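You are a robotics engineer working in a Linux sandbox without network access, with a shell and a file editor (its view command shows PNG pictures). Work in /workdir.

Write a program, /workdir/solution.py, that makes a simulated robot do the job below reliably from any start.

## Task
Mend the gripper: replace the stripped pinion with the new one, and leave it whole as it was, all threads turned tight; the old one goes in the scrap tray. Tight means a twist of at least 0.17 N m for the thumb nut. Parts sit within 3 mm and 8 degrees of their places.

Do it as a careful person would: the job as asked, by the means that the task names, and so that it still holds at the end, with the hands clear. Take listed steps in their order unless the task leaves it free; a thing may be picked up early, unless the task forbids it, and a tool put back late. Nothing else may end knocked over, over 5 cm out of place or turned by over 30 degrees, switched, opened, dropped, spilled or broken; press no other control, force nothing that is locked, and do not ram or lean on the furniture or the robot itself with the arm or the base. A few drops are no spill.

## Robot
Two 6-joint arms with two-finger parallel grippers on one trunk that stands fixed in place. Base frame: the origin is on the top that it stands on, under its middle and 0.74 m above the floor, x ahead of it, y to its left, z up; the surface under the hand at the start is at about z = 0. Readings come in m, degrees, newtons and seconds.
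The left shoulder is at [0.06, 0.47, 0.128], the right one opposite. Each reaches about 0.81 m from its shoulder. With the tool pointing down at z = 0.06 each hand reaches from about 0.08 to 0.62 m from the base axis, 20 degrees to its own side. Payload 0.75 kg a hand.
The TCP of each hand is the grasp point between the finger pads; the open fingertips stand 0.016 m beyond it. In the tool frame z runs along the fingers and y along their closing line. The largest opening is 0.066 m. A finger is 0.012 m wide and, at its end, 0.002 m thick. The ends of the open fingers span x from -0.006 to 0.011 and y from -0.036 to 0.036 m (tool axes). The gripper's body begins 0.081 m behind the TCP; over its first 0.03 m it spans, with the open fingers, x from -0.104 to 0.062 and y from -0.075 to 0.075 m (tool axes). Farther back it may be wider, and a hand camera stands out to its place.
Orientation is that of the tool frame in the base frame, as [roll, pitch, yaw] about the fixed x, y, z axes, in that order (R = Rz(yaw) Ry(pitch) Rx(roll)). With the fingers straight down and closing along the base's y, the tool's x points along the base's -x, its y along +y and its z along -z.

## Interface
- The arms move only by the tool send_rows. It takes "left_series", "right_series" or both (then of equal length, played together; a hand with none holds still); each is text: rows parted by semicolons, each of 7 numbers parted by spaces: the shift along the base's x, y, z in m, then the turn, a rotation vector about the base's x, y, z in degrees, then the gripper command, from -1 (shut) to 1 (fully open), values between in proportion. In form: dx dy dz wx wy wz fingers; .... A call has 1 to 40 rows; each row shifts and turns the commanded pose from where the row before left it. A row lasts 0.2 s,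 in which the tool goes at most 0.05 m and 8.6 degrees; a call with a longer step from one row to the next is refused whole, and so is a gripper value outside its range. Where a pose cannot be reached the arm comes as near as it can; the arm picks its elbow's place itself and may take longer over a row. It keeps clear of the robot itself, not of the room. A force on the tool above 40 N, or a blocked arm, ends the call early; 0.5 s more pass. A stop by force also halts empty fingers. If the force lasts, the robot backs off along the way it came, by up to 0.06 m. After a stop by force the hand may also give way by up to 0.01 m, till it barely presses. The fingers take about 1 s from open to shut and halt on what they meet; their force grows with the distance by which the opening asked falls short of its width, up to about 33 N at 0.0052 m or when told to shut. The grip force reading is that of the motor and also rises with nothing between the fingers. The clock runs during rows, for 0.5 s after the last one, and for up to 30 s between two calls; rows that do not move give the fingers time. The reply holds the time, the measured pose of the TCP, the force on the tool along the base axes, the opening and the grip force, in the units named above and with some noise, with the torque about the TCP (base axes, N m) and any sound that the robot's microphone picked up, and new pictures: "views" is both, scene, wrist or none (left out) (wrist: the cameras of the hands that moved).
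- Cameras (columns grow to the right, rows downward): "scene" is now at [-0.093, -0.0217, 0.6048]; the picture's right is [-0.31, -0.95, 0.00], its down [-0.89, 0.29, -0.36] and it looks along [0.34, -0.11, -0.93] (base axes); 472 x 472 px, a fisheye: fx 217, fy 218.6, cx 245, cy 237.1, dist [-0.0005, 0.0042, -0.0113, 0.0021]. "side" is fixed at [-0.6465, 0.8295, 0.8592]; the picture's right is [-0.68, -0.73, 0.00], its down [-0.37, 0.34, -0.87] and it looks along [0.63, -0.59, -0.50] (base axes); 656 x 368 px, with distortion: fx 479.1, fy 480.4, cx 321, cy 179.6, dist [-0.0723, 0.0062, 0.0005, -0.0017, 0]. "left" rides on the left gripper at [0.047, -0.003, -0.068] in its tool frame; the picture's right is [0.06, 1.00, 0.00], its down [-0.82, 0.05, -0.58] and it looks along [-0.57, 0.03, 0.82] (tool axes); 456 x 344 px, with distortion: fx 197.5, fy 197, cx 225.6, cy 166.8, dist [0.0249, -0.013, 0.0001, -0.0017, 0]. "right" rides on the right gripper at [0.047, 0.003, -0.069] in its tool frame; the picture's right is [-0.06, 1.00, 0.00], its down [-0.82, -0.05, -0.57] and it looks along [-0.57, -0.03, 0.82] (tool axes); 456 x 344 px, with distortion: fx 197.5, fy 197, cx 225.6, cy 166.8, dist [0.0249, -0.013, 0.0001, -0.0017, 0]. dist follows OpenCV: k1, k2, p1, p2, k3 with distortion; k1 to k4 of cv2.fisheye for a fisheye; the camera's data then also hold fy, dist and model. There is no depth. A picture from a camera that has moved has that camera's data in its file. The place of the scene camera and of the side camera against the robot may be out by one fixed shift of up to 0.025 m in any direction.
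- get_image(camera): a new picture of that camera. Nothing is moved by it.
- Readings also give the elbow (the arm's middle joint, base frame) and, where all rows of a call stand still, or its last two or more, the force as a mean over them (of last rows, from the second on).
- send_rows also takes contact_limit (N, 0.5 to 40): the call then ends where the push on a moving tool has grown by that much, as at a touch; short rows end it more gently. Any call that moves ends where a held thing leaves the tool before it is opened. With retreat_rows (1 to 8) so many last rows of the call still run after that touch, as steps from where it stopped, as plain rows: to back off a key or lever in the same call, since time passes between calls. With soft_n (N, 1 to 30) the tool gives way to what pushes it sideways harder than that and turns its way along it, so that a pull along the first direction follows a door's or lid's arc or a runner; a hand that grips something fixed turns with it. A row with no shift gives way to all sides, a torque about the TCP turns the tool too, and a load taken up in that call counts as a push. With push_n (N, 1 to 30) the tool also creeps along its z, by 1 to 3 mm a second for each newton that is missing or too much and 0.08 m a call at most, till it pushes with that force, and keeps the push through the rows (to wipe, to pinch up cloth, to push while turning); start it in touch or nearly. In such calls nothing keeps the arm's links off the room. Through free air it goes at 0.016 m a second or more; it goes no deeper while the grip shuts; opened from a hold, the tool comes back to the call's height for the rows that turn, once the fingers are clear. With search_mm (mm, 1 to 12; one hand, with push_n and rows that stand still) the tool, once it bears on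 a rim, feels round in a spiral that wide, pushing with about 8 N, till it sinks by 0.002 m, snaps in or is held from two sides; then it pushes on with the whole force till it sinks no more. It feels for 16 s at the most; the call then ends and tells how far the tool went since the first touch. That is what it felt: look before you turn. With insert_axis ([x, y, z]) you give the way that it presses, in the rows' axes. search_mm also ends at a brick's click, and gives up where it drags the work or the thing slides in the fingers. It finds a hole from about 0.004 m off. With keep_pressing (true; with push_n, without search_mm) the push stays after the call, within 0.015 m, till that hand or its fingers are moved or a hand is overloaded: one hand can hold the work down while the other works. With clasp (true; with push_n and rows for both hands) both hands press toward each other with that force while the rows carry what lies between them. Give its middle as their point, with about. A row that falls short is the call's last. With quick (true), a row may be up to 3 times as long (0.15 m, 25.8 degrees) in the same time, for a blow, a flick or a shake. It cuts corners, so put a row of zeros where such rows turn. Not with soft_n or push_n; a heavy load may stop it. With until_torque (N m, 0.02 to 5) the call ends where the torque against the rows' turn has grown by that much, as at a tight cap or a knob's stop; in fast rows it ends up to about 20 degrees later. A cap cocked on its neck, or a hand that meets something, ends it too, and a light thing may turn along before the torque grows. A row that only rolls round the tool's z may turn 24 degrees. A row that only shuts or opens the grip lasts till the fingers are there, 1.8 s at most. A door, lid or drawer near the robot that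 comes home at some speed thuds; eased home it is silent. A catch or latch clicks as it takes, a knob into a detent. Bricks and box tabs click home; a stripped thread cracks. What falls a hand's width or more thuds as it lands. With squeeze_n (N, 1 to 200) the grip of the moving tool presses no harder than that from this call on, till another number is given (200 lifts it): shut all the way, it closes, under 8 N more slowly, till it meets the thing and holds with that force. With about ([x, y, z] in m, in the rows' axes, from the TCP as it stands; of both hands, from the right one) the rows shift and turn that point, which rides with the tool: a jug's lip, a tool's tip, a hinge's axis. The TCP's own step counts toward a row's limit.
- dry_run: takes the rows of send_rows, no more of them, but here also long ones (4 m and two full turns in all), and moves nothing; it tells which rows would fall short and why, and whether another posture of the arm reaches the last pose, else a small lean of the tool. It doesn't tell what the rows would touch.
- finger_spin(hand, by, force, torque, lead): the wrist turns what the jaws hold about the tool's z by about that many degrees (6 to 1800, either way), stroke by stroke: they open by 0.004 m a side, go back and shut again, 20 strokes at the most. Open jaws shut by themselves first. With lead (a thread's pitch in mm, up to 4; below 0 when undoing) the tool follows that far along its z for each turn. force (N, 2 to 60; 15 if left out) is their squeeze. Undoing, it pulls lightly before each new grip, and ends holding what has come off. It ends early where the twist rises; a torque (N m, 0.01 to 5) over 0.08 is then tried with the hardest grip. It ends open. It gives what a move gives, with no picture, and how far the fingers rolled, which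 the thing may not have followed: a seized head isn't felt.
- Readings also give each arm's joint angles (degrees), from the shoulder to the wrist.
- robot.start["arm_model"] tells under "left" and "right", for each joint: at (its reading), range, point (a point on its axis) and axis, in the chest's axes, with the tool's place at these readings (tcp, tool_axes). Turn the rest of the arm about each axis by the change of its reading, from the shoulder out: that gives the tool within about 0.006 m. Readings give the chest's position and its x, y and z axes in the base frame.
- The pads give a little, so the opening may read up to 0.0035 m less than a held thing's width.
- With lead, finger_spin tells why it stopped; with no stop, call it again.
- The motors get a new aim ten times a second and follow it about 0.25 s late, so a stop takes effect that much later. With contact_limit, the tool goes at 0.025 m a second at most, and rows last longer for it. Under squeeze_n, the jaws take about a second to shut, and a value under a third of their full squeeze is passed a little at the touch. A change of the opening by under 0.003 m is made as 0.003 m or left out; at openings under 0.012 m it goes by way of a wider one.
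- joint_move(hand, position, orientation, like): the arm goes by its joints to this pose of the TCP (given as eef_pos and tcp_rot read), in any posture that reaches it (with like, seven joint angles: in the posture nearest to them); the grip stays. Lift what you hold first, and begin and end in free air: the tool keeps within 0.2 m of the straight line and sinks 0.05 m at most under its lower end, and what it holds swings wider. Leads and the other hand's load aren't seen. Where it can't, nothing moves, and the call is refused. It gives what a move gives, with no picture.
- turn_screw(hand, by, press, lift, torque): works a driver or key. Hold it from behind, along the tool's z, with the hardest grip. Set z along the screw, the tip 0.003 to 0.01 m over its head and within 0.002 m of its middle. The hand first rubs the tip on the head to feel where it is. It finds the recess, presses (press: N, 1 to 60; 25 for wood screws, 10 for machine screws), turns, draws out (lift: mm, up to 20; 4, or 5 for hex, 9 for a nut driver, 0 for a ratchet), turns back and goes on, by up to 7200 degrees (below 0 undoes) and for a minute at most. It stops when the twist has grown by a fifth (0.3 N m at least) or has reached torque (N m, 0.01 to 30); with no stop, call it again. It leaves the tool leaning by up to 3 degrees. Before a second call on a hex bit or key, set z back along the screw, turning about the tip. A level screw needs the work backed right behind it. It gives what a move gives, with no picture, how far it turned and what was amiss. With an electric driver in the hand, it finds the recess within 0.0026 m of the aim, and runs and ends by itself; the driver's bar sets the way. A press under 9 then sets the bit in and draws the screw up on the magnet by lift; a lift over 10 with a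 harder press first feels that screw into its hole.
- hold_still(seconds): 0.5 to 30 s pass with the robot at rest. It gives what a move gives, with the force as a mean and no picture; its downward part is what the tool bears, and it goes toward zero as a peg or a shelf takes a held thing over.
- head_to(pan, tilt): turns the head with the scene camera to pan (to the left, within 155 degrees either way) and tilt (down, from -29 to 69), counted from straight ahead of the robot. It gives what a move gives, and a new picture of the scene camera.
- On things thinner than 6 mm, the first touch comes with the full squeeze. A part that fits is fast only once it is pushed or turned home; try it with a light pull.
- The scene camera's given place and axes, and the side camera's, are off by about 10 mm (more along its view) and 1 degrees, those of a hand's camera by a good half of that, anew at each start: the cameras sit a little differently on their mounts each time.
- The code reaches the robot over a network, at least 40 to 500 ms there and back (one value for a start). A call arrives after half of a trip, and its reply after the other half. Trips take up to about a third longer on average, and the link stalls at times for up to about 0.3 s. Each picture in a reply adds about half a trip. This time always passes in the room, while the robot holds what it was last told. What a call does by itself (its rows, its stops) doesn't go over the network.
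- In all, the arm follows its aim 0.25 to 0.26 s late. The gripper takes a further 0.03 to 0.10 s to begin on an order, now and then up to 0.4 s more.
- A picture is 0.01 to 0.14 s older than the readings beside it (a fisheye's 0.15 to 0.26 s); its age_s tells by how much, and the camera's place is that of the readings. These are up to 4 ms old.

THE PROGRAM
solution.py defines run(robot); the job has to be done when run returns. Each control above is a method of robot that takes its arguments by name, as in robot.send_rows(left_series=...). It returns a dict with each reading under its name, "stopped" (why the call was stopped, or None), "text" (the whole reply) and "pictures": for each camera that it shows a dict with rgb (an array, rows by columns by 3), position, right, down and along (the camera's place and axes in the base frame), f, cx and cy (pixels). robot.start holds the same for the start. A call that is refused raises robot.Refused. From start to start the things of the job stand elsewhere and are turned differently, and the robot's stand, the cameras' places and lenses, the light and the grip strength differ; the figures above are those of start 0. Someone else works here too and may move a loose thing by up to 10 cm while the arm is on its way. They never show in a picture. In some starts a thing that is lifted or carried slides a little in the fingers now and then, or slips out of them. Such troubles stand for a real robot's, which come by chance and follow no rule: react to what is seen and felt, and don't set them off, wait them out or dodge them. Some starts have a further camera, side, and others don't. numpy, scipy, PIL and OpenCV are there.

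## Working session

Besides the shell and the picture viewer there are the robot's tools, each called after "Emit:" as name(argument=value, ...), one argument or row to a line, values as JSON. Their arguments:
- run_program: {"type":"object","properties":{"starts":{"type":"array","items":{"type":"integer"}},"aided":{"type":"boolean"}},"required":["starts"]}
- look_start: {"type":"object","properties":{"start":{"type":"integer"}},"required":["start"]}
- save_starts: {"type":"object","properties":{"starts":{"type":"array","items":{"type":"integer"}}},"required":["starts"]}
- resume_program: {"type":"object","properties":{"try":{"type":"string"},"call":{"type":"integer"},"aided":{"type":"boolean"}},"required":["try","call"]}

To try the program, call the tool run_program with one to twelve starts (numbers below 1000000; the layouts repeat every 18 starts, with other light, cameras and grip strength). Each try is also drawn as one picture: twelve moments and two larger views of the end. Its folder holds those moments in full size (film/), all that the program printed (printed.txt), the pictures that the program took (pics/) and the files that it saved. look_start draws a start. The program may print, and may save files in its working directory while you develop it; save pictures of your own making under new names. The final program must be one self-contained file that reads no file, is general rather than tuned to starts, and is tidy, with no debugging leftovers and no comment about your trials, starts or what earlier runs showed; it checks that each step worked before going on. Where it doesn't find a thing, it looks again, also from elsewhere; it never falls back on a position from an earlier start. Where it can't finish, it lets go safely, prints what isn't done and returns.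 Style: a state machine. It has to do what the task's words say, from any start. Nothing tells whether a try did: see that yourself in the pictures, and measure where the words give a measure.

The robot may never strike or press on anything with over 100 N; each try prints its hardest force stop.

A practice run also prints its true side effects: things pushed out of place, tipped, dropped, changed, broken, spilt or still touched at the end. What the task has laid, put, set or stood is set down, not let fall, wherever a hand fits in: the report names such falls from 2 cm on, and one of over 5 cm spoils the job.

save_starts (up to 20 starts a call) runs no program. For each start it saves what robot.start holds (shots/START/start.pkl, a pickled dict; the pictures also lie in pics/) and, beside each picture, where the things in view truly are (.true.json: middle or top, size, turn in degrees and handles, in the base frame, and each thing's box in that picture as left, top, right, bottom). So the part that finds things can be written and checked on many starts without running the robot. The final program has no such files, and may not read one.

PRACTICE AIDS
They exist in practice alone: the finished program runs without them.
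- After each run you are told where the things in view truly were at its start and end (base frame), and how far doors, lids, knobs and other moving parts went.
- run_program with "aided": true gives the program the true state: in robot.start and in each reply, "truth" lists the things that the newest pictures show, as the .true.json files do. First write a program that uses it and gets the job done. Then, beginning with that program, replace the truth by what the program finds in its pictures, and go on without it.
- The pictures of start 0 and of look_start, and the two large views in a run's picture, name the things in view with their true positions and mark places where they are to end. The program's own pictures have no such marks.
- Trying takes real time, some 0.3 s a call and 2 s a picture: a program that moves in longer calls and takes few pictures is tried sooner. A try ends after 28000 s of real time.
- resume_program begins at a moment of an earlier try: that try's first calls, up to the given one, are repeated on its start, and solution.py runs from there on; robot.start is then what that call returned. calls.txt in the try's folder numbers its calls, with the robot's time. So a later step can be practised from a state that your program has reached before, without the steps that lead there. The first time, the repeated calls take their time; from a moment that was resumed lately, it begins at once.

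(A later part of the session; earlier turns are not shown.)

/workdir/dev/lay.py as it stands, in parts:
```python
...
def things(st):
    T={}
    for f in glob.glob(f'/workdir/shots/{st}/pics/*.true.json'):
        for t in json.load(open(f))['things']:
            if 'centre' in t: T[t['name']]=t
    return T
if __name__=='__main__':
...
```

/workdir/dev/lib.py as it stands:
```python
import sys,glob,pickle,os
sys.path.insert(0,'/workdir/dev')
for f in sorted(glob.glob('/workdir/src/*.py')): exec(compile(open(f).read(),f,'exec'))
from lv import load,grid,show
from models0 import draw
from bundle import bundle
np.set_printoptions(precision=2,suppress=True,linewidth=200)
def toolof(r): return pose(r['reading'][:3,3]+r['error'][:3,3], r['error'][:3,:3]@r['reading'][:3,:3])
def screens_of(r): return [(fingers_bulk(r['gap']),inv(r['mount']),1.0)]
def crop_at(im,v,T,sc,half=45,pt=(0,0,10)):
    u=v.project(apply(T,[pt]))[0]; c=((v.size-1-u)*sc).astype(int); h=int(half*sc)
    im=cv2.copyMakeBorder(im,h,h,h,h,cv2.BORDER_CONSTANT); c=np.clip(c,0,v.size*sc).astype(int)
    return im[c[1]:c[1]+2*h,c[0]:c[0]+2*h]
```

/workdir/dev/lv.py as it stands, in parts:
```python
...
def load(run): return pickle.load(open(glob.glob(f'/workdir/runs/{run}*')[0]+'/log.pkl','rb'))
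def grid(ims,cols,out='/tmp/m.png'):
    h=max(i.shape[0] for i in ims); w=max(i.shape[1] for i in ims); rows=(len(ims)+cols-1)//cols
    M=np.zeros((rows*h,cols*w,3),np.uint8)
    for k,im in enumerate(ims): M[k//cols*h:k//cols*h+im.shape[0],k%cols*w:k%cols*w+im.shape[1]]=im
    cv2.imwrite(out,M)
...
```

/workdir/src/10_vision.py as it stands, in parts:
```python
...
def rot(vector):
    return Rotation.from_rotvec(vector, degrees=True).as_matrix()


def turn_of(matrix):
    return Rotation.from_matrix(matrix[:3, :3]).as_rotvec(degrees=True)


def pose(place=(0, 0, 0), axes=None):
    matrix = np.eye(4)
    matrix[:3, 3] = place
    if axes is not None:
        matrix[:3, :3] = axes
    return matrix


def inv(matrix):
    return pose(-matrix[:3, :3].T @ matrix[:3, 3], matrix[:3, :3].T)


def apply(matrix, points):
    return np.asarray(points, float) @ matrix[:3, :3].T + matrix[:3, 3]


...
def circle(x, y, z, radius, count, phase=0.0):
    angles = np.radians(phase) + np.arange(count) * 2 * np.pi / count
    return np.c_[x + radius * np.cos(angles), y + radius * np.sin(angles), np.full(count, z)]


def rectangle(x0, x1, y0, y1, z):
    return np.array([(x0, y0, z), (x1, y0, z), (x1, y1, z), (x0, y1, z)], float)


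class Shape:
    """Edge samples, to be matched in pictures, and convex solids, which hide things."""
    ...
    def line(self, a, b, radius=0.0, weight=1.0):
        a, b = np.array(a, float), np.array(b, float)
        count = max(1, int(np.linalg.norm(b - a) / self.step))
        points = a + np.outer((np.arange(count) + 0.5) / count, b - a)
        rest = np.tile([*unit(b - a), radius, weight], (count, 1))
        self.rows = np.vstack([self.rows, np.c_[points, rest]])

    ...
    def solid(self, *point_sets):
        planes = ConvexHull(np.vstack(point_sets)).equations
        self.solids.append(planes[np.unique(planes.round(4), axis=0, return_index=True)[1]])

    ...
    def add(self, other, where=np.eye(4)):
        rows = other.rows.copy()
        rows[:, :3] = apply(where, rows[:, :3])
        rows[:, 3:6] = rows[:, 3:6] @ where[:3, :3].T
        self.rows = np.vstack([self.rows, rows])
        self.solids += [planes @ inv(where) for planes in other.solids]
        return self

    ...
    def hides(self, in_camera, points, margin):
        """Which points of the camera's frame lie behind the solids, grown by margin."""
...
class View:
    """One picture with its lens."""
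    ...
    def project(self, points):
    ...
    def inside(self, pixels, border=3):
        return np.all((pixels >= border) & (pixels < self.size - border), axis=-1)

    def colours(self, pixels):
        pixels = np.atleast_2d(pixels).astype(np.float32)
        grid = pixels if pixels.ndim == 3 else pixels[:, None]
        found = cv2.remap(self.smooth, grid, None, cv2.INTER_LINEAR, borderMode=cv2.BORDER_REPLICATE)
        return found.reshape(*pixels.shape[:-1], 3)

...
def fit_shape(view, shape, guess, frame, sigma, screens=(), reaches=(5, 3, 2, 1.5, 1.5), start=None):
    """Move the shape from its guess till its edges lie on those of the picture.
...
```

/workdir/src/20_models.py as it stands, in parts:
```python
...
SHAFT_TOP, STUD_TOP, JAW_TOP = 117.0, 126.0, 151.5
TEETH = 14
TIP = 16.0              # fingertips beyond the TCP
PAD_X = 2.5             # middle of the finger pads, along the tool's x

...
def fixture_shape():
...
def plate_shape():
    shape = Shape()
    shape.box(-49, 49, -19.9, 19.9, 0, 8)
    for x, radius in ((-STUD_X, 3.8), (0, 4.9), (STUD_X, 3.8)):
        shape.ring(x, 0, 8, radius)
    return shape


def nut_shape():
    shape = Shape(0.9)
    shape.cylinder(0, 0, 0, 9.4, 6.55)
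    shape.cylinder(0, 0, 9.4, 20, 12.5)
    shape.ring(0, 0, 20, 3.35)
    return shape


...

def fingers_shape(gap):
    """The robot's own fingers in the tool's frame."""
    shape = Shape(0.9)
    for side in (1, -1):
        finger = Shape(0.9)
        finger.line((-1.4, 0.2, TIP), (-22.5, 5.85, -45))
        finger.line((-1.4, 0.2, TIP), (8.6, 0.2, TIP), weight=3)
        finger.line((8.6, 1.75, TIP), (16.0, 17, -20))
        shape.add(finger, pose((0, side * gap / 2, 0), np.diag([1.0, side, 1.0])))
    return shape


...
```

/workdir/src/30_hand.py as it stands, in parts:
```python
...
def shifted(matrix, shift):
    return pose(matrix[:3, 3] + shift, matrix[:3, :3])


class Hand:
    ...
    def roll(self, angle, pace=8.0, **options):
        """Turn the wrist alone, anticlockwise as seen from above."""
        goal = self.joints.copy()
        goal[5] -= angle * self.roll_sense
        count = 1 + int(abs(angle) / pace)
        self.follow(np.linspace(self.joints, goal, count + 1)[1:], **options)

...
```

View /tmp/m.png

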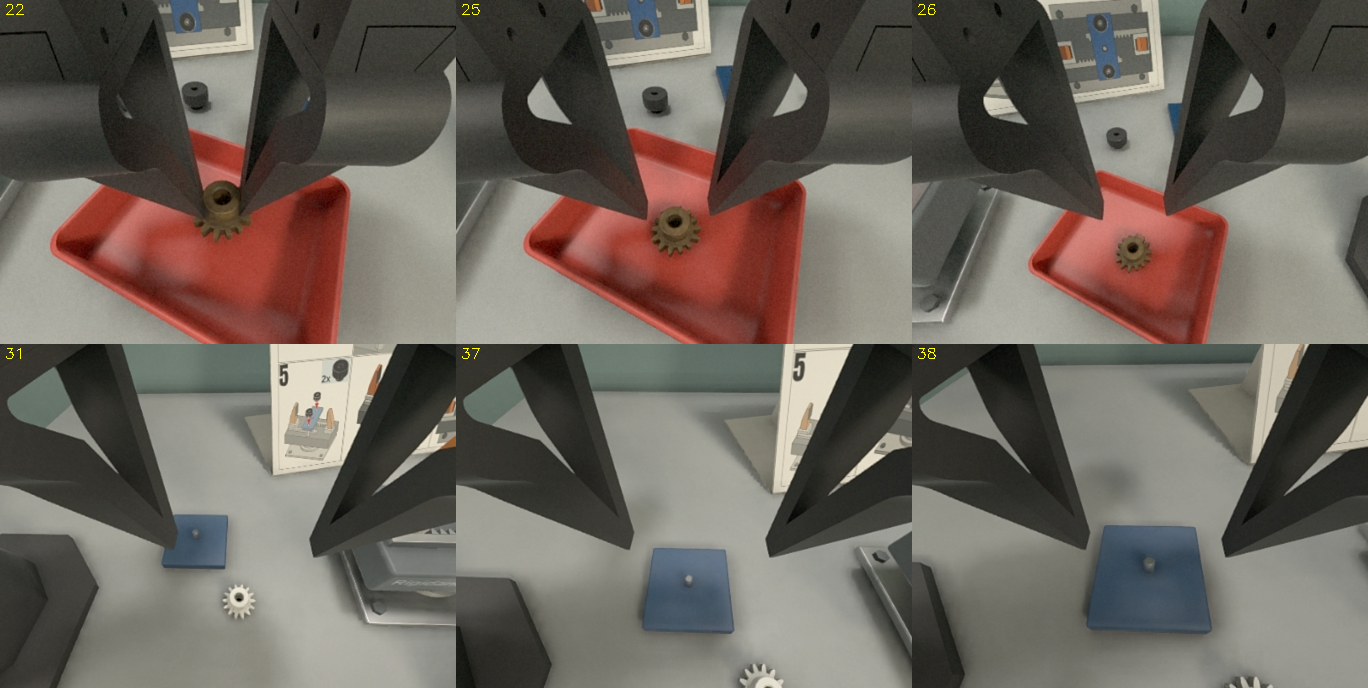

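```bash
cd /workdir && export OPENBLAS_NUM_THREADS=1 && cat > src/25_map.py <<'E'


# ---------------------------------------------------------------- the table from above

CELL = 2.5
CELLS = np.stack(np.meshgrid(np.arange(-100, 650, CELL), np.arange(-560, 560, CELL), indexing="ij"), axis=-1)


def blur(image, millimetres):
    return cv2.GaussianBlur(image.astype(np.float32), (0, 0), millimetres / CELL)


def disc(millimetres):
    return cv2.getStructuringElement(cv2.MORPH_ELLIPSE, (int(millimetres / CELL) | 1,) * 2)


class Chart:
    """A picture, laid flat on a level plane; screens (shape, pose in the camera's frame, margin) are left out."""

    def __init__(self, view, camera, height=0.0, screens=()):
        points = apply(inv(camera), np.c_[CELLS.reshape(-1, 2), np.full(CELLS.size // 2, height)])
        pixels = view.project(points).reshape(CELLS.shape)
        self.tone = np.log(view.colours(pixels) + 8)
        ahead = points[:, 2] > (0.2 if view.fisheye else 0.55) * np.linalg.norm(points, axis=1)
        self.seen = view.inside(pixels) & ahead.reshape(CELLS.shape[:2])
        coarse = self.seen[::3, ::3].copy()
        points = points.reshape(*CELLS.shape[:2], 3)[::3, ::3]
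        for screen, where, margin in screens:
            coarse[coarse] = ~screen.hides(where, points[coarse], margin)
        self.seen &= np.kron(coarse, np.ones((3, 3), bool))[:self.seen.shape[0], :self.seen.shape[1]]

    def blobs(self, tint, width, count=6):
        """Patches of a tint, narrower than width, the clearest first: (strength, middle, direction in degrees)."""
        level = blur(self.tone @ np.array(tint, float), 2.0)
        ground = cv2.erode(np.where(self.seen, level, np.float32(9)), disc(width))
        ground = cv2.dilate(np.where(self.seen, ground, np.float32(-9)), disc(width))
        excess = np.where(self.seen, level - ground, 0)
        strength, found = blur(excess, width / 6), []
        for _ in range(count):
            peak = np.unravel_index(strength.argmax(), strength.shape)
            if strength[peak] < 0.04:
                break
            labels = cv2.connectedComponents((blur(excess, width / 12) > 0.55 * strength[peak]).astype(np.uint8))[1]
            distance = np.linalg.norm(CELLS - CELLS[peak], axis=2)
            patch = (labels == labels[peak]) & (distance < 1.5 * width)
            if labels[peak] and patch.sum() > 3:
                length = np.linalg.eigh(np.cov(CELLS[patch].T))[1][:, 1]
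                found.append((strength[peak], CELLS[patch].mean(axis=0), np.degrees(np.arctan2(*length[::-1]))))
                strength[patch] = 0
            strength[distance < 0.55 * width] = 0
        return found

    def free_room(self):
        """For each cell, how far the bare table extends round it."""
        tone = blur(self.tone, 3.0)
        slope = np.sqrt(sum(np.sum(part ** 2, axis=2) for part in np.gradient(tone, axis=(0, 1))))
        usual = np.median(tone[self.seen & (abs(CELLS - (170, 0)) < (230, 380)).all(axis=2)], axis=0)
        change = tone - usual
        bare = self.seen & (slope < 0.045) & (np.ptp(change, axis=2) < 0.2) & (change.mean(axis=2) > -0.75)
        specks = cv2.morphologyEx((~bare).astype(np.uint8), cv2.MORPH_OPEN, np.ones((2, 2), np.uint8))
        return CELL * cv2.distanceTransform(np.pad(1 - specks, 1), cv2.DIST_L2, 5)[1:-1, 1:-1]

    def leaflet(self):
        """The pose of the leaflet's foot, a long straight step up in brightness; None if there is none."""
        light, best = blur(self.tone.mean(axis=2), 2.0), (0.05, None)
        middle = np.array(light.shape[::-1]) / 2
        usable = (self.seen & (CELLS[..., 0] > 100)).astype(np.float32)
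        for angle in np.arange(-60, 60.1, 1.5):
            turn = cv2.getRotationMatrix2D(tuple(middle), angle, 1)
            level, known = (cv2.warpAffine(image, turn, light.shape[::-1]) for image in (light, usable))
            step = np.clip(np.roll(level, -2, 0) - np.roll(level, 2, 0), -0.12, 0.12)
            score = cv2.blur(step * (np.roll(known, -3, 0) * np.roll(known, 3, 0) > 0.99).astype(np.float32),
                             (int(LEAFLET_WIDTH / CELL), 3))
            row, column = np.unravel_index(score.argmax(), score.shape)
            if score[row, column] > best[0]:
                cell = cv2.invertAffineTransform(turn) @ (column, row, 1)
                best = score[row, column], pose((*(CELLS[0, 0] + CELL * cell[::-1]), 0), rot(-angle * Z))
        return best[1]
E
python3 - <<'E'
s=open('/workdir/src/20_models.py').read()
s=s.replace("TEETH = 14\n","TEETH = 14\nLEAFLET_WIDTH = 420.0\n")
s=s.replace('''def fingers_shape(gap):''','''def tray_shape():
    shape = Shape(2.0)
    shape.solid(rectangle(-63, 63, -48, 48, 0), rectangle(-63, 63, -48, 48, 4))
    for half_turn in (np.eye(4), pose(axes=rot(180 * Z))):
        walls = Shape(2.0)
        walls.solid(*[rectangle(61.5, 65, -50, 50, z) for z in (0, 32)])
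        walls.solid(*[rectangle(-65, 65, 46.5, 50, z) for z in (0, 32)])
        for inset, z in ((0, 32), (3.5, 32), (0, 0)):
            walls.line((65 - inset, -42, z), (65 - inset, 42, z))
            walls.line((-57, 50 - inset, z), (57, 50 - inset, z))
        shape.add(walls, half_turn)
    return shape


def fingers_shape(gap):''')
open('/workdir/src/20_models.py','w').write(s)
E
cat > /tmp/a.py <<'E'
exec(open('/workdir/dev/lib.py').read())
from lay import things
import time
FIX=fixture_shape().add(plate_shape(),pose(106*Z)).add(nut_shape(),pose((36,0,114))).add(nut_shape(),pose((-36,0,114)))
ims=[]
for st in range(36):
    s=pickle.load(open(f'shots/{st}/start.pkl','rb')); v=View(s['pictures']['scene']); T=things(st); T.update({k:t for k,t in things(st%18).items() if k not in T})
    tr=lambda n:1000*np.array(T[n]['centre'][:2])
    t0=time.time()
    b=Chart(v,v.given,114).blobs((-1,0,1),60,4); out=[]
    for w,c,a in b:
        G=inv(v.given)@pose((*c,0),rot(a*Z)); f=fit_shape(v,FIX,G,G,(2,2,6,10,10,12),reaches=(4,3,2,1.5)); out.append((f.support,w,c,a,v.given@f.pose))
    out.sort(key=lambda o:-o[0]); F=out[0][4]
    C=Chart(v,v.given,20); tray=C.blobs((1,-1,0),130,2)
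    C0=Chart(v,v.given,0); Lf=C0.leaflet(); room=C0.free_room()
    ly=T['leaflet']['yaw']+90; lt=np.r_[tr('leaflet'),0]-rot(ly*Z)@X*96.5
    CP=Chart(v,v.given,10,[(FIX,inv(v.given)@F,6)]); pb=[p for p in CP.blobs((.4,.35,.25),45,40) if apply(inv(Lf),[*p[1],0])[0]<-15 or abs(apply(inv(Lf),[*p[1],0])[1])>330]
    rank=[k for k,p in enumerate(pb) if np.linalg.norm(p[1]-tr('new pinion'))<35] if 'new pinion' in T else '?'
    print(st,'sup',np.round([o[0] for o in out[:2]],2),'w',np.round([o[1] for o in out[:2]],2),'blob',out[0][2]-tr('bridge plate'),'fit',(F[:3,3]-[*tr('bridge plate'),0]).round(),(turn_of(F)[2]+90)%180//1-90,'tray',(tray[0][1]-tr('scrap tray')).round(),round((tray[0][2]-T['scrap tray']['yaw']+90)%180-90),'leaf',(Lf[:2,3]-lt[:2]).round(),round(turn_of(Lf)[2]-ly),'pin',rank,'%.1fs'%(time.time()-t0))
    im=np.clip(np.exp(C0.tone)-8,0,255).astype(np.uint8)[...,::-1].copy(); im[room==0]//=3; im[room>70,1]=220
    ims.append(cv2.resize(im[::-1,::-1],None,fx=.6,fy=.6,interpolation=cv2.INTER_AREA))
grid(ims[18:],5)
E
python3 /tmp/a.py
```

```text
0 sup [0.64 0.64] w [0.6  1.01] blob [-2.21 17.05] fit [-9. 20. 25.] 1.0 tray [3. 6.] 3 leaf [ 8. 18.] 0 pin [] 0.8s
1 sup [0.62 0.62] w [0.99 0.59] blob [25.52 -2.99] fit [18. -3. 27.] 0.0 tray [ 30. -17.] 1 leaf [39.  2.] 0 pin [] 0.7s
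2 sup [0.6 0.6] w [0.58 1.  ] blob [12.5  -0.02] fit [ 8. -0. 16.] 0.0 tray [18. -7.] 3 leaf [18. -3.] 1 pin [] 0.7s
3 sup [0.6  0.59] w [0.6  0.98] blob [14.49 16.29] fit [ 6. 13. 31.] 0.0 tray [30. -5.] 4 leaf [30. -5.] 1 pin [] 0.7s
4 sup [0.61 0.61] w [0.99 0.62] blob [7.94 6.29] fit [-0.  6. 27.] 0.0 tray [15. -9.] 3 leaf [19. -8.] 2 pin [1] 0.8s
5 sup [0.62 0.61] w [0.96 0.59] blob [ 4.55 18.35] fit [ 7. 20.  5.] 0.0 tray [12. 16.] 2 leaf [14. 11.] 0 pin [] 0.8s
6 sup [0.62 0.62] w [0.99 0.56] blob [-3.76 14.91] fit [-0. 16. -1.] -1.0 tray [ 2. 12.] 1 leaf [ 1. 12.] 0 pin [] 0.8sTraceback (most recent call last):
  File "/tmp/a.py", line 19, in <module>
    print(st,'sup',np.round([o[0] for o in out[:2]],2),'w',np.round([o[1] for o in out[:2]],2),'blob',out[0][2]-tr('bridge plate'),'fit',(F[:3,3]-[*tr('bridge plate'),0]).round(),(turn_of(F)[2]+90)%180//1-90,'tray',(tray[0][1]-tr('scrap tray')).round(),round((tray[0][2]-T['scrap tray']['yaw']+90)%180-90),'leaf',(Lf[:2,3]-lt[:2]).round(),round(turn_of(Lf)[2]-ly),'pin',rank,'%.1fs'%(time.time()-t0))
                                                                                                                                                                                                                                   ~~^^^^^^^^^^^^^^
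  File "/tmp/a.py", line 8, in <lambda>
    tr=lambda n:1000*np.array(T[n]['centre'][:2])
                              ~^^^
KeyError: 'scrap tray'
```

View /tmp/m.png

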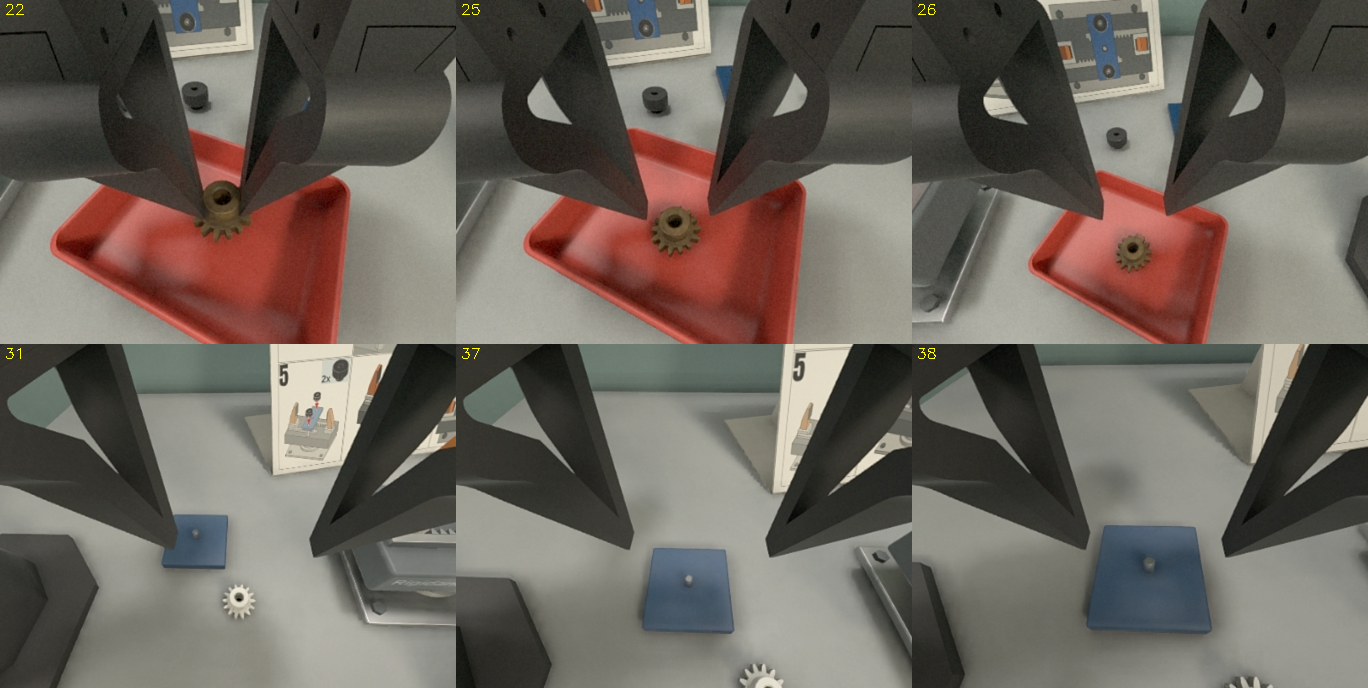

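```bash
cd /workdir && export OPENBLAS_NUM_THREADS=1 && python3 - <<'E'
s=open('/workdir/dev/lay.py').read()
s=s.replace("            if 'centre' in t: T[t['name']]=t","            if 'centre' in t: T[t['name']]=t\n            elif 'top' in t and t['name'] not in T: T[t['name']]=dict(t,centre=t['top'],tilt=0)")
open('/workdir/dev/lay.py','w').write(s)
E
cat > /tmp/a.py <<'E'
exec(open('/workdir/dev/lib.py').read())
from lay import things
import time
FIX=fixture_shape().add(plate_shape(),pose(106*Z)).add(nut_shape(),pose((36,0,114))).add(nut_shape(),pose((-36,0,114)))
ims=[]
for st in range(36):
    s=pickle.load(open(f'shots/{st}/start.pkl','rb')); v=View(s['pictures']['scene']); T=things(st); T.update({k:t for k,t in things((st+18)%36).items() if k not in T})
    tr=lambda n:1000*np.array(T[n]['centre'][:2])
    t0=time.time()
    b=Chart(v,v.given,114).blobs((-1,0,1),60,4); out=[]
    for w,c,a in b:
        G=inv(v.given)@pose((*c,0),rot(a*Z)); f=fit_shape(v,FIX,G,inv(v.given)@pose((*c,90)),(1,1,6,20,20,20),reaches=(4,3,2,1.5)); out.append((f.support,w,c,a,v.given@f.pose))
    out.sort(key=lambda o:-o[0]); F=out[0][4]
    cam=shifted(v.given,np.r_[tr('bridge plate'),90]-apply(F,90*Z)); F=cam@inv(v.given)@F
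    C=Chart(v,cam,20); tray=C.blobs((1,-1,0),130,2)
    C0=Chart(v,cam,0); Lf=C0.leaflet(); room=C0.free_room()
    ly=T['leaflet']['yaw']+90; lt=np.r_[tr('leaflet'),0]-rot(ly*Z)@X*96.5
    CP=Chart(v,cam,10,[(FIX,inv(cam)@F,6)]); CP.seen&=((CELLS-Lf[:2,3])@Lf[:2,0]<-10)&(CELLS[...,0]>-20); pb=CP.blobs((.4,.35,.25),45,8)
    rank=[(k,round(p[0],2),(p[1]-tr('new pinion')).round()) for k,p in enumerate(pb) if np.linalg.norm(p[1]-tr('new pinion'))<35] if 'new pinion' in T else '?'
    print(st,'sup',np.round([o[0] for o in out],2),'cam',(cam-v.given)[:3,3].round(),(turn_of(F)[2]+90)%180//1-90,'tray',(tray[0][1]-tr('scrap tray')).round(),round((tray[0][2]-T['scrap tray']['yaw']+90)%180-90),'leaf',(Lf[:2,3]-lt[:2]).round(),round(turn_of(Lf)[2]-ly),'pin',rank,round(pb[0][0],2))
    im=np.clip(np.exp(C0.tone)-8,0,255).astype(np.uint8)[...,::-1].copy(); im[room==0]//=3; im[room>70,1]=220
    for p in pb: cv2.circle(im,tuple(((p[1]-CELLS[0,0])/CELL).astype(int)[::-1]),8,(0,0,255),2)
    ims.append(cv2.resize(im[::-1,::-1],None,fx=.6,fy=.6,interpolation=cv2.INTER_AREA))
grid(ims[18:],5)
E
python3 /tmp/a.py
```

```text
0 sup [0.63 0.63 0.22 0.1 ] cam [ 10. -19. -25.] 1.0 tray [ 5. -4.] 3 leaf [1. 4.] 0 pin [] 0.6
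1 sup [0.62 0.62 0.22 0.22] cam [-16.   4. -27.] 0.0 tray [2. 0.] 1 leaf [7. 4.] 0 pin [] 0.48
2 sup [0.6  0.6  0.23 0.1 ] cam [ -8.   0. -17.] 0.0 tray [ 4. -3.] 2 leaf [-1.  2.] 1 pin [] 0.6
3 sup [0.59 0.59 0.22 0.18] cam [ -4. -14. -31.] 0.0 tray [ 7. -5.] 5 leaf [ -1. -94.] -1 pin [] 0.57
4 sup [0.61 0.6  0.24 0.16] cam [  1.  -6. -27.] 0.0 tray [ 5. -4.] 3 leaf [-1.  5.] 0 pin [(4, np.float32(0.21), array([0., 2.]))] 0.51
5 sup [0.62 0.62 0.23 0.14] cam [ -5. -19.  -5.] 0.0 tray [ 5. -2.] 2 leaf [6. 0.] -2 pin [] 0.47
6 sup [0.62 0.62 0.26 0.18] cam [  1. -16.   0.] -1.0 tray [ 3. -3.] 1 leaf [ 1. -6.] 0 pin [] 0.5
7 sup [0.62 0.62 0.26 0.18] cam [-12. -12. -10.] 0.0 tray [ 6. -1.] 0 leaf [4. 3.] 1 pin [] 0.59
8 sup [0.61 0.61 0.22 0.17] cam [-6. -4.  1.] -1.0 tray [-2. -0.] 0 leaf [ 1. -1.] -1 pin [(3, np.float32(0.19), array([2., 3.]))] 0.51
9 sup [0.62 0.62 0.25 0.12] cam [ -8.  11. -30.] 0.0 tray [10. -4.] 3 leaf [3. 1.] 0 pin [(4, np.float32(0.26), array([5., 2.]))] 0.39
10 sup [0.64 0.64 0.23 0.09] cam [ -7.   8. -16.] -1.0 tray [ 1. -2.] 1 leaf [ 2. -2.] 0 pin [(6, np.float32(0.22), array([4., 1.]))] 0.52
11 sup [0.57 0.57 0.23 0.17] cam [ -8.  14. -20.] 0.0 tray [ 5. -6.] 1 leaf [1. 0.] 0 pin [(6, np.float32(0.2), array([2., 0.]))] 0.42
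12 sup [0.61 0.61 0.22 0.17] cam [  4.   2. -19.] 0.0 tray [ 3. -5.] 3 leaf [-0.  3.] 0 pin [(7, np.float32(0.26), array([-1., -1.]))] 0.49
13 sup [0.6  0.6  0.26 0.17] cam [ 13.  -5. -18.] 0.0 tray [ 2. -2.] 3 leaf [ 1. -1.] 0 pin [(5, np.float32(0.19), array([5., 3.]))] 0.56
14 sup [0.63 0.62 0.22 0.2 ] cam [ 11.  -4. -27.] 0.0 tray [ 4. -4.] 2 leaf [4. 2.] 1 pin [] 0.6
15 sup [0.68 0.68 0.26 0.19] cam [ 0.  5. -6.] 0.0 tray [ 3. -5.] 4 leaf [ 2. -7.] 2 pin [(7, np.float32(0.17), array([-1., -1.]))] 0.53
16 sup [0.65 0.65 0.27 0.19] cam [  9.  -5. -10.] 0.0 tray [ 7. -3.] 4 leaf [ 5. -4.] 1 pin [] 0.53
17 sup [0.61 0.6  0.23 0.19] cam [  5.   1. -28.] 0.0 tray [ 3. -4.] 3 leaf [ 1. -3.] 1 pin [(4, np.float32(0.21), array([2., 2.]))] 0.42
18 sup [0.63 0.62 0.22 0.13] cam [ 7. 19. -8.] -1.0 tray [-0. -5.] 3 leaf [  2. -10.] -1 pin [(7, np.float32(0.17), array([ 7., -1.]))] 0.33
19 sup [0.66 0.66 0.25 0.23] cam [ 10.   1. -14.] -1.0 tray [-2. -5.] -1 leaf [ 5. -3.] 0 pin [] 0.42
20 sup [0.64 0.64 0.25 0.1 ] cam [  8.   2. -32.] -1.0 tray [ 2. -1.] 1 leaf [3. 1.] -1 pin [] 0.64
21 sup [0.61 0.6  0.22 0.19] cam [-1.  7. -2.] -1.0 tray [ 4. -3.] 4 leaf [  -9. -131.] -1 pin [] 0.57
22 sup [0.62 0.62 0.24 0.17] cam [-10.   1.  -4.] -1.0 tray [ 4. -4.] 2 leaf [-0.  0.] 0 pin [(5, np.float32(0.23), array([ 1., -1.]))] 0.48
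23 sup [0.62 0.62 0.27 0.11] cam [-25.  21.  -4.] -1.0 tray [ 5. -3.] 3 leaf [ 5. -7.] 0 pin [(6, np.float32(0.18), array([11., -3.]))] 0.41
24 sup [0.59 0.59 0.24 0.2 ] cam [ -5.  -8. -33.] 1.0 tray [11.  0.] 1 leaf [2. 3.] 2 pin [] 0.51
25 sup [0.55 0.55 0.22 0.16] cam [  4. -14. -28.] 0.0 tray [ 6. -1.] 1 leaf [2. 0.] 1 pin [(6, np.float32(0.2), array([-1.,  3.]))] 0.46
26 sup [0.64 0.62 0.16 0.14] cam [  8.  -2. -13.] 1.0 tray [ 7. -2.] 1 leaf [-2.  6.] 0 pin [(4, np.float32(0.22), array([-7.,  4.]))] 0.47
27 sup [0.64 0.64 0.23 0.09] cam [ -2. -12.  11.] -1.0 tray [ 0. -2.] 2 leaf [ 1. -1.] -1 pin [(2, np.float32(0.31), array([7., 3.]))] 0.54
28 sup [0.64 0.64 0.24 0.14] cam [ -5.  -6. -19.] 0.0 tray [4. 1.] 3 leaf [3. 5.] 0 pin [(7, np.float32(0.18), array([5., 7.]))] 0.45
29 sup [0.58 0.58 0.25 0.18] cam [-4. 21. -2.] -1.0 tray [ 0. -7.] 0 leaf [  3. -12.] 0 pin [(4, np.float32(0.2), array([ 2., -2.]))] 0.34
30 sup [0.59 0.59 0.24 0.15] cam [ -6.  -1. -21.] 0.0 tray [ 6. -4.] 2 leaf [ 5. -4.] 1 pin [] 0.44
31 sup [0.58 0.57 0.25 0.17] cam [ -2. -19.  -4.] 0.0 tray [ 2. -1.] 3 leaf [3. 2.] 0 pin [] 0.5
32 sup [0.58 0.58 0.23 0.2 ] cam [ -4.   6. -22.] 0.0 tray [4. 0.] 1 leaf [ 3. -7.] -1 pin [] 0.5
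33 sup [0.63 0.62 0.22 0.15] cam [ 15.  -7. -15.] -2.0 tray [-3. -1.] 1 leaf [-0. -2.] -2 pin [(4, np.float32(0.19), array([9., 2.]))] 0.36
34 sup [0.67 0.67 0.24 0.19] cam [ 12.   7. -26.] 0.0 tray [ 8. -6.] 5 leaf [ 8. -9.] 1 pin [] 0.45
35 sup [0.61 0.61 0.23 0.18] cam [  6.   9. -15.] -2.0 tray [ 0. -4.] 2 leaf [ 4. -4.] 0 pin [(4, np.float32(0.18), array([9., 4.]))] 0.46
```

View /tmp/m.png

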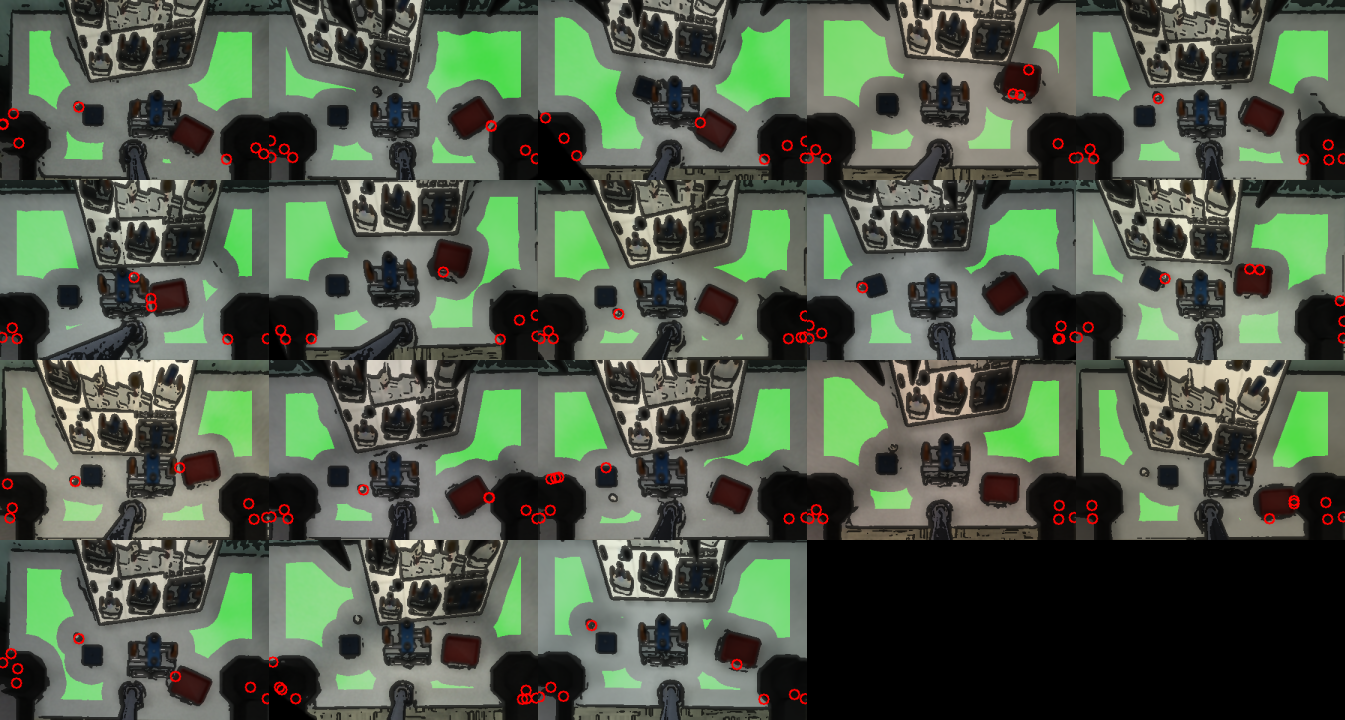

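```bash
cd /workdir && export OPENBLAS_NUM_THREADS=1 && python3 - <<'E'
s=open('/workdir/src/25_map.py').read()
s=s.replace('''        self.seen &= np.kron(coarse, np.ones((3, 3), bool))[:self.seen.shape[0], :self.seen.shape[1]]
''','''        self.seen &= np.kron(coarse, np.ones((3, 3), bool))[:self.seen.shape[0], :self.seen.shape[1]]
        table = self.seen & (abs(CELLS - (200, 0)) < (260, 420)).all(axis=2)
        self.tone -= np.median(self.tone[table], axis=0) if table.any() else 0
''')
s=s.replace("level = blur(self.tone @ np.array(tint, float), 2.0)","level = blur(np.maximum(self.tone @ np.array(tint, float), -0.3), 2.0)")
s=s.replace('''        usual = np.median(tone[self.seen & (abs(CELLS - (170, 0)) < (230, 380)).all(axis=2)], axis=0)
        change = tone - usual
        bare = self.seen & (slope < 0.045) & (np.ptp(change, axis=2) < 0.2) & (change.mean(axis=2) > -0.75)
''','''        bare = self.seen & (slope < 0.045) & (np.ptp(tone, axis=2) < 0.2) & (tone.mean(axis=2) > -0.75)
''')
s=s.replace("light, best = blur(self.tone.mean(axis=2), 2.0), (0.05, None)","light, best = blur(self.tone.mean(axis=2), 2.0), (0.05, None)")
s=s.replace("usable = (self.seen & (CELLS[..., 0] > 100)).astype(np.float32)","usable = (self.seen & (CELLS[..., 0] > 100) & (np.ptp(self.tone, axis=2) < 0.4)).astype(np.float32)")
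open('/workdir/src/25_map.py','w').write(s)
E
python3 /tmp/a.py | sed 's/np.float32//; s/array//' | cut -d' ' -f1,12- | sed 's/.*leaf/leaf/' | cat -n
```

```text
     1	leaf [1. 4.] 0 pin [(0, (0.13), ([-2.,  8.]))] 0.13
     2	leaf [7. 4.] 0 pin [(1, (0.15), ([3., 4.]))] 0.21
     3	leaf [-1.  2.] 1 pin [(4, (0.07), ([12.,  1.]))] 0.14
     4	leaf [7. 6.] -1 pin [(2, (0.09), ([12., -2.]))] 0.1
     5	leaf [-1.  5.] 0 pin [(0, (0.21), ([0., 2.]))] 0.21
     6	leaf [6. 0.] -2 pin [(2, (0.11), ([10., -6.]))] 0.17
     7	leaf [ 1. -6.] 0 pin [] 0.1
     8	leaf [4. 3.] 1 pin [(1, (0.22), ([-3.,  4.]))] 0.24
     9	leaf [ 1. -1.] -1 pin [(0, (0.19), ([2., 3.]))] 0.19
    10	leaf [3. 1.] 0 pin [(0, (0.26), ([5., 2.])), (7, np.float32(0.06), array([28., 13.]))] 0.26
    11	leaf [ 2. -2.] 0 pin [(0, (0.22), ([4., 1.]))] 0.22
    12	leaf [1. 0.] 0 pin [(1, (0.2), ([2., 0.]))] 0.21
    13	leaf [-0.  3.] 0 pin [(0, (0.26), ([-1., -1.]))] 0.26
    14	leaf [ 1. -1.] 0 pin [(0, (0.19), ([5., 3.]))] 0.19
    15	leaf [ 3. 15.] 1 pin [(0, (0.2), ([-3.,  4.]))] 0.2
    16	leaf [ 2. -7.] 2 pin [(0, (0.17), ([-1., -1.]))] 0.17
    17	leaf [ 6. -2.] 0 pin [] 0.11
    18	leaf [ 1. -3.] 1 pin [(0, (0.21), ([2., 2.]))] 0.21
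    19	leaf [  2. -10.] -1 pin [(0, (0.17), ([ 7., -1.]))] 0.17
    20	leaf [ 5. -3.] 0 pin [(2, (0.17), ([7., 1.]))] 0.22
    21	leaf [3. 1.] -1 pin [(3, (0.08), ([8., 2.]))] 0.11
    22	leaf [4. 6.] -1 pin [] 0.14
    23	leaf [-0.  0.] 0 pin [(0, (0.23), ([ 1., -1.]))] 0.23
    24	leaf [ 5. -7.] 0 pin [(0, (0.18), ([11., -3.]))] 0.18
    25	leaf [2. 3.] 2 pin [] 0.12
    26	leaf [2. 0.] 1 pin [(0, (0.2), ([-1.,  3.]))] 0.2
    27	leaf [-2.  6.] 0 pin [(0, (0.22), ([-7.,  4.]))] 0.22
    28	leaf [ 1. -1.] -1 pin [(0, (0.31), ([7., 3.])), (4, np.float32(0.08), array([19., -8.]))] 0.31
    29	leaf [ 3. 10.] 0 pin [(0, (0.18), ([5., 7.]))] 0.18
    30	leaf [  3. -12.] 0 pin [(1, (0.2), ([ 2., -2.]))] 0.24
    31	leaf [ 5. -1.] 0 pin [(0, (0.21), ([-0., -1.]))] 0.21
    32	leaf [3. 2.] 0 pin [] 0.14
    33	leaf [4. 7.] 1 pin [(0, (0.18), ([3., 4.]))] 0.18
    34	leaf [-0. -2.] -2 pin [(0, (0.19), ([9., 2.]))] 0.19
    35	leaf [ 8. -9.] 1 pin [] 0.14
    36	leaf [ 4. -4.] 0 pin [(1, (0.18), ([9., 4.]))] 0.18
```

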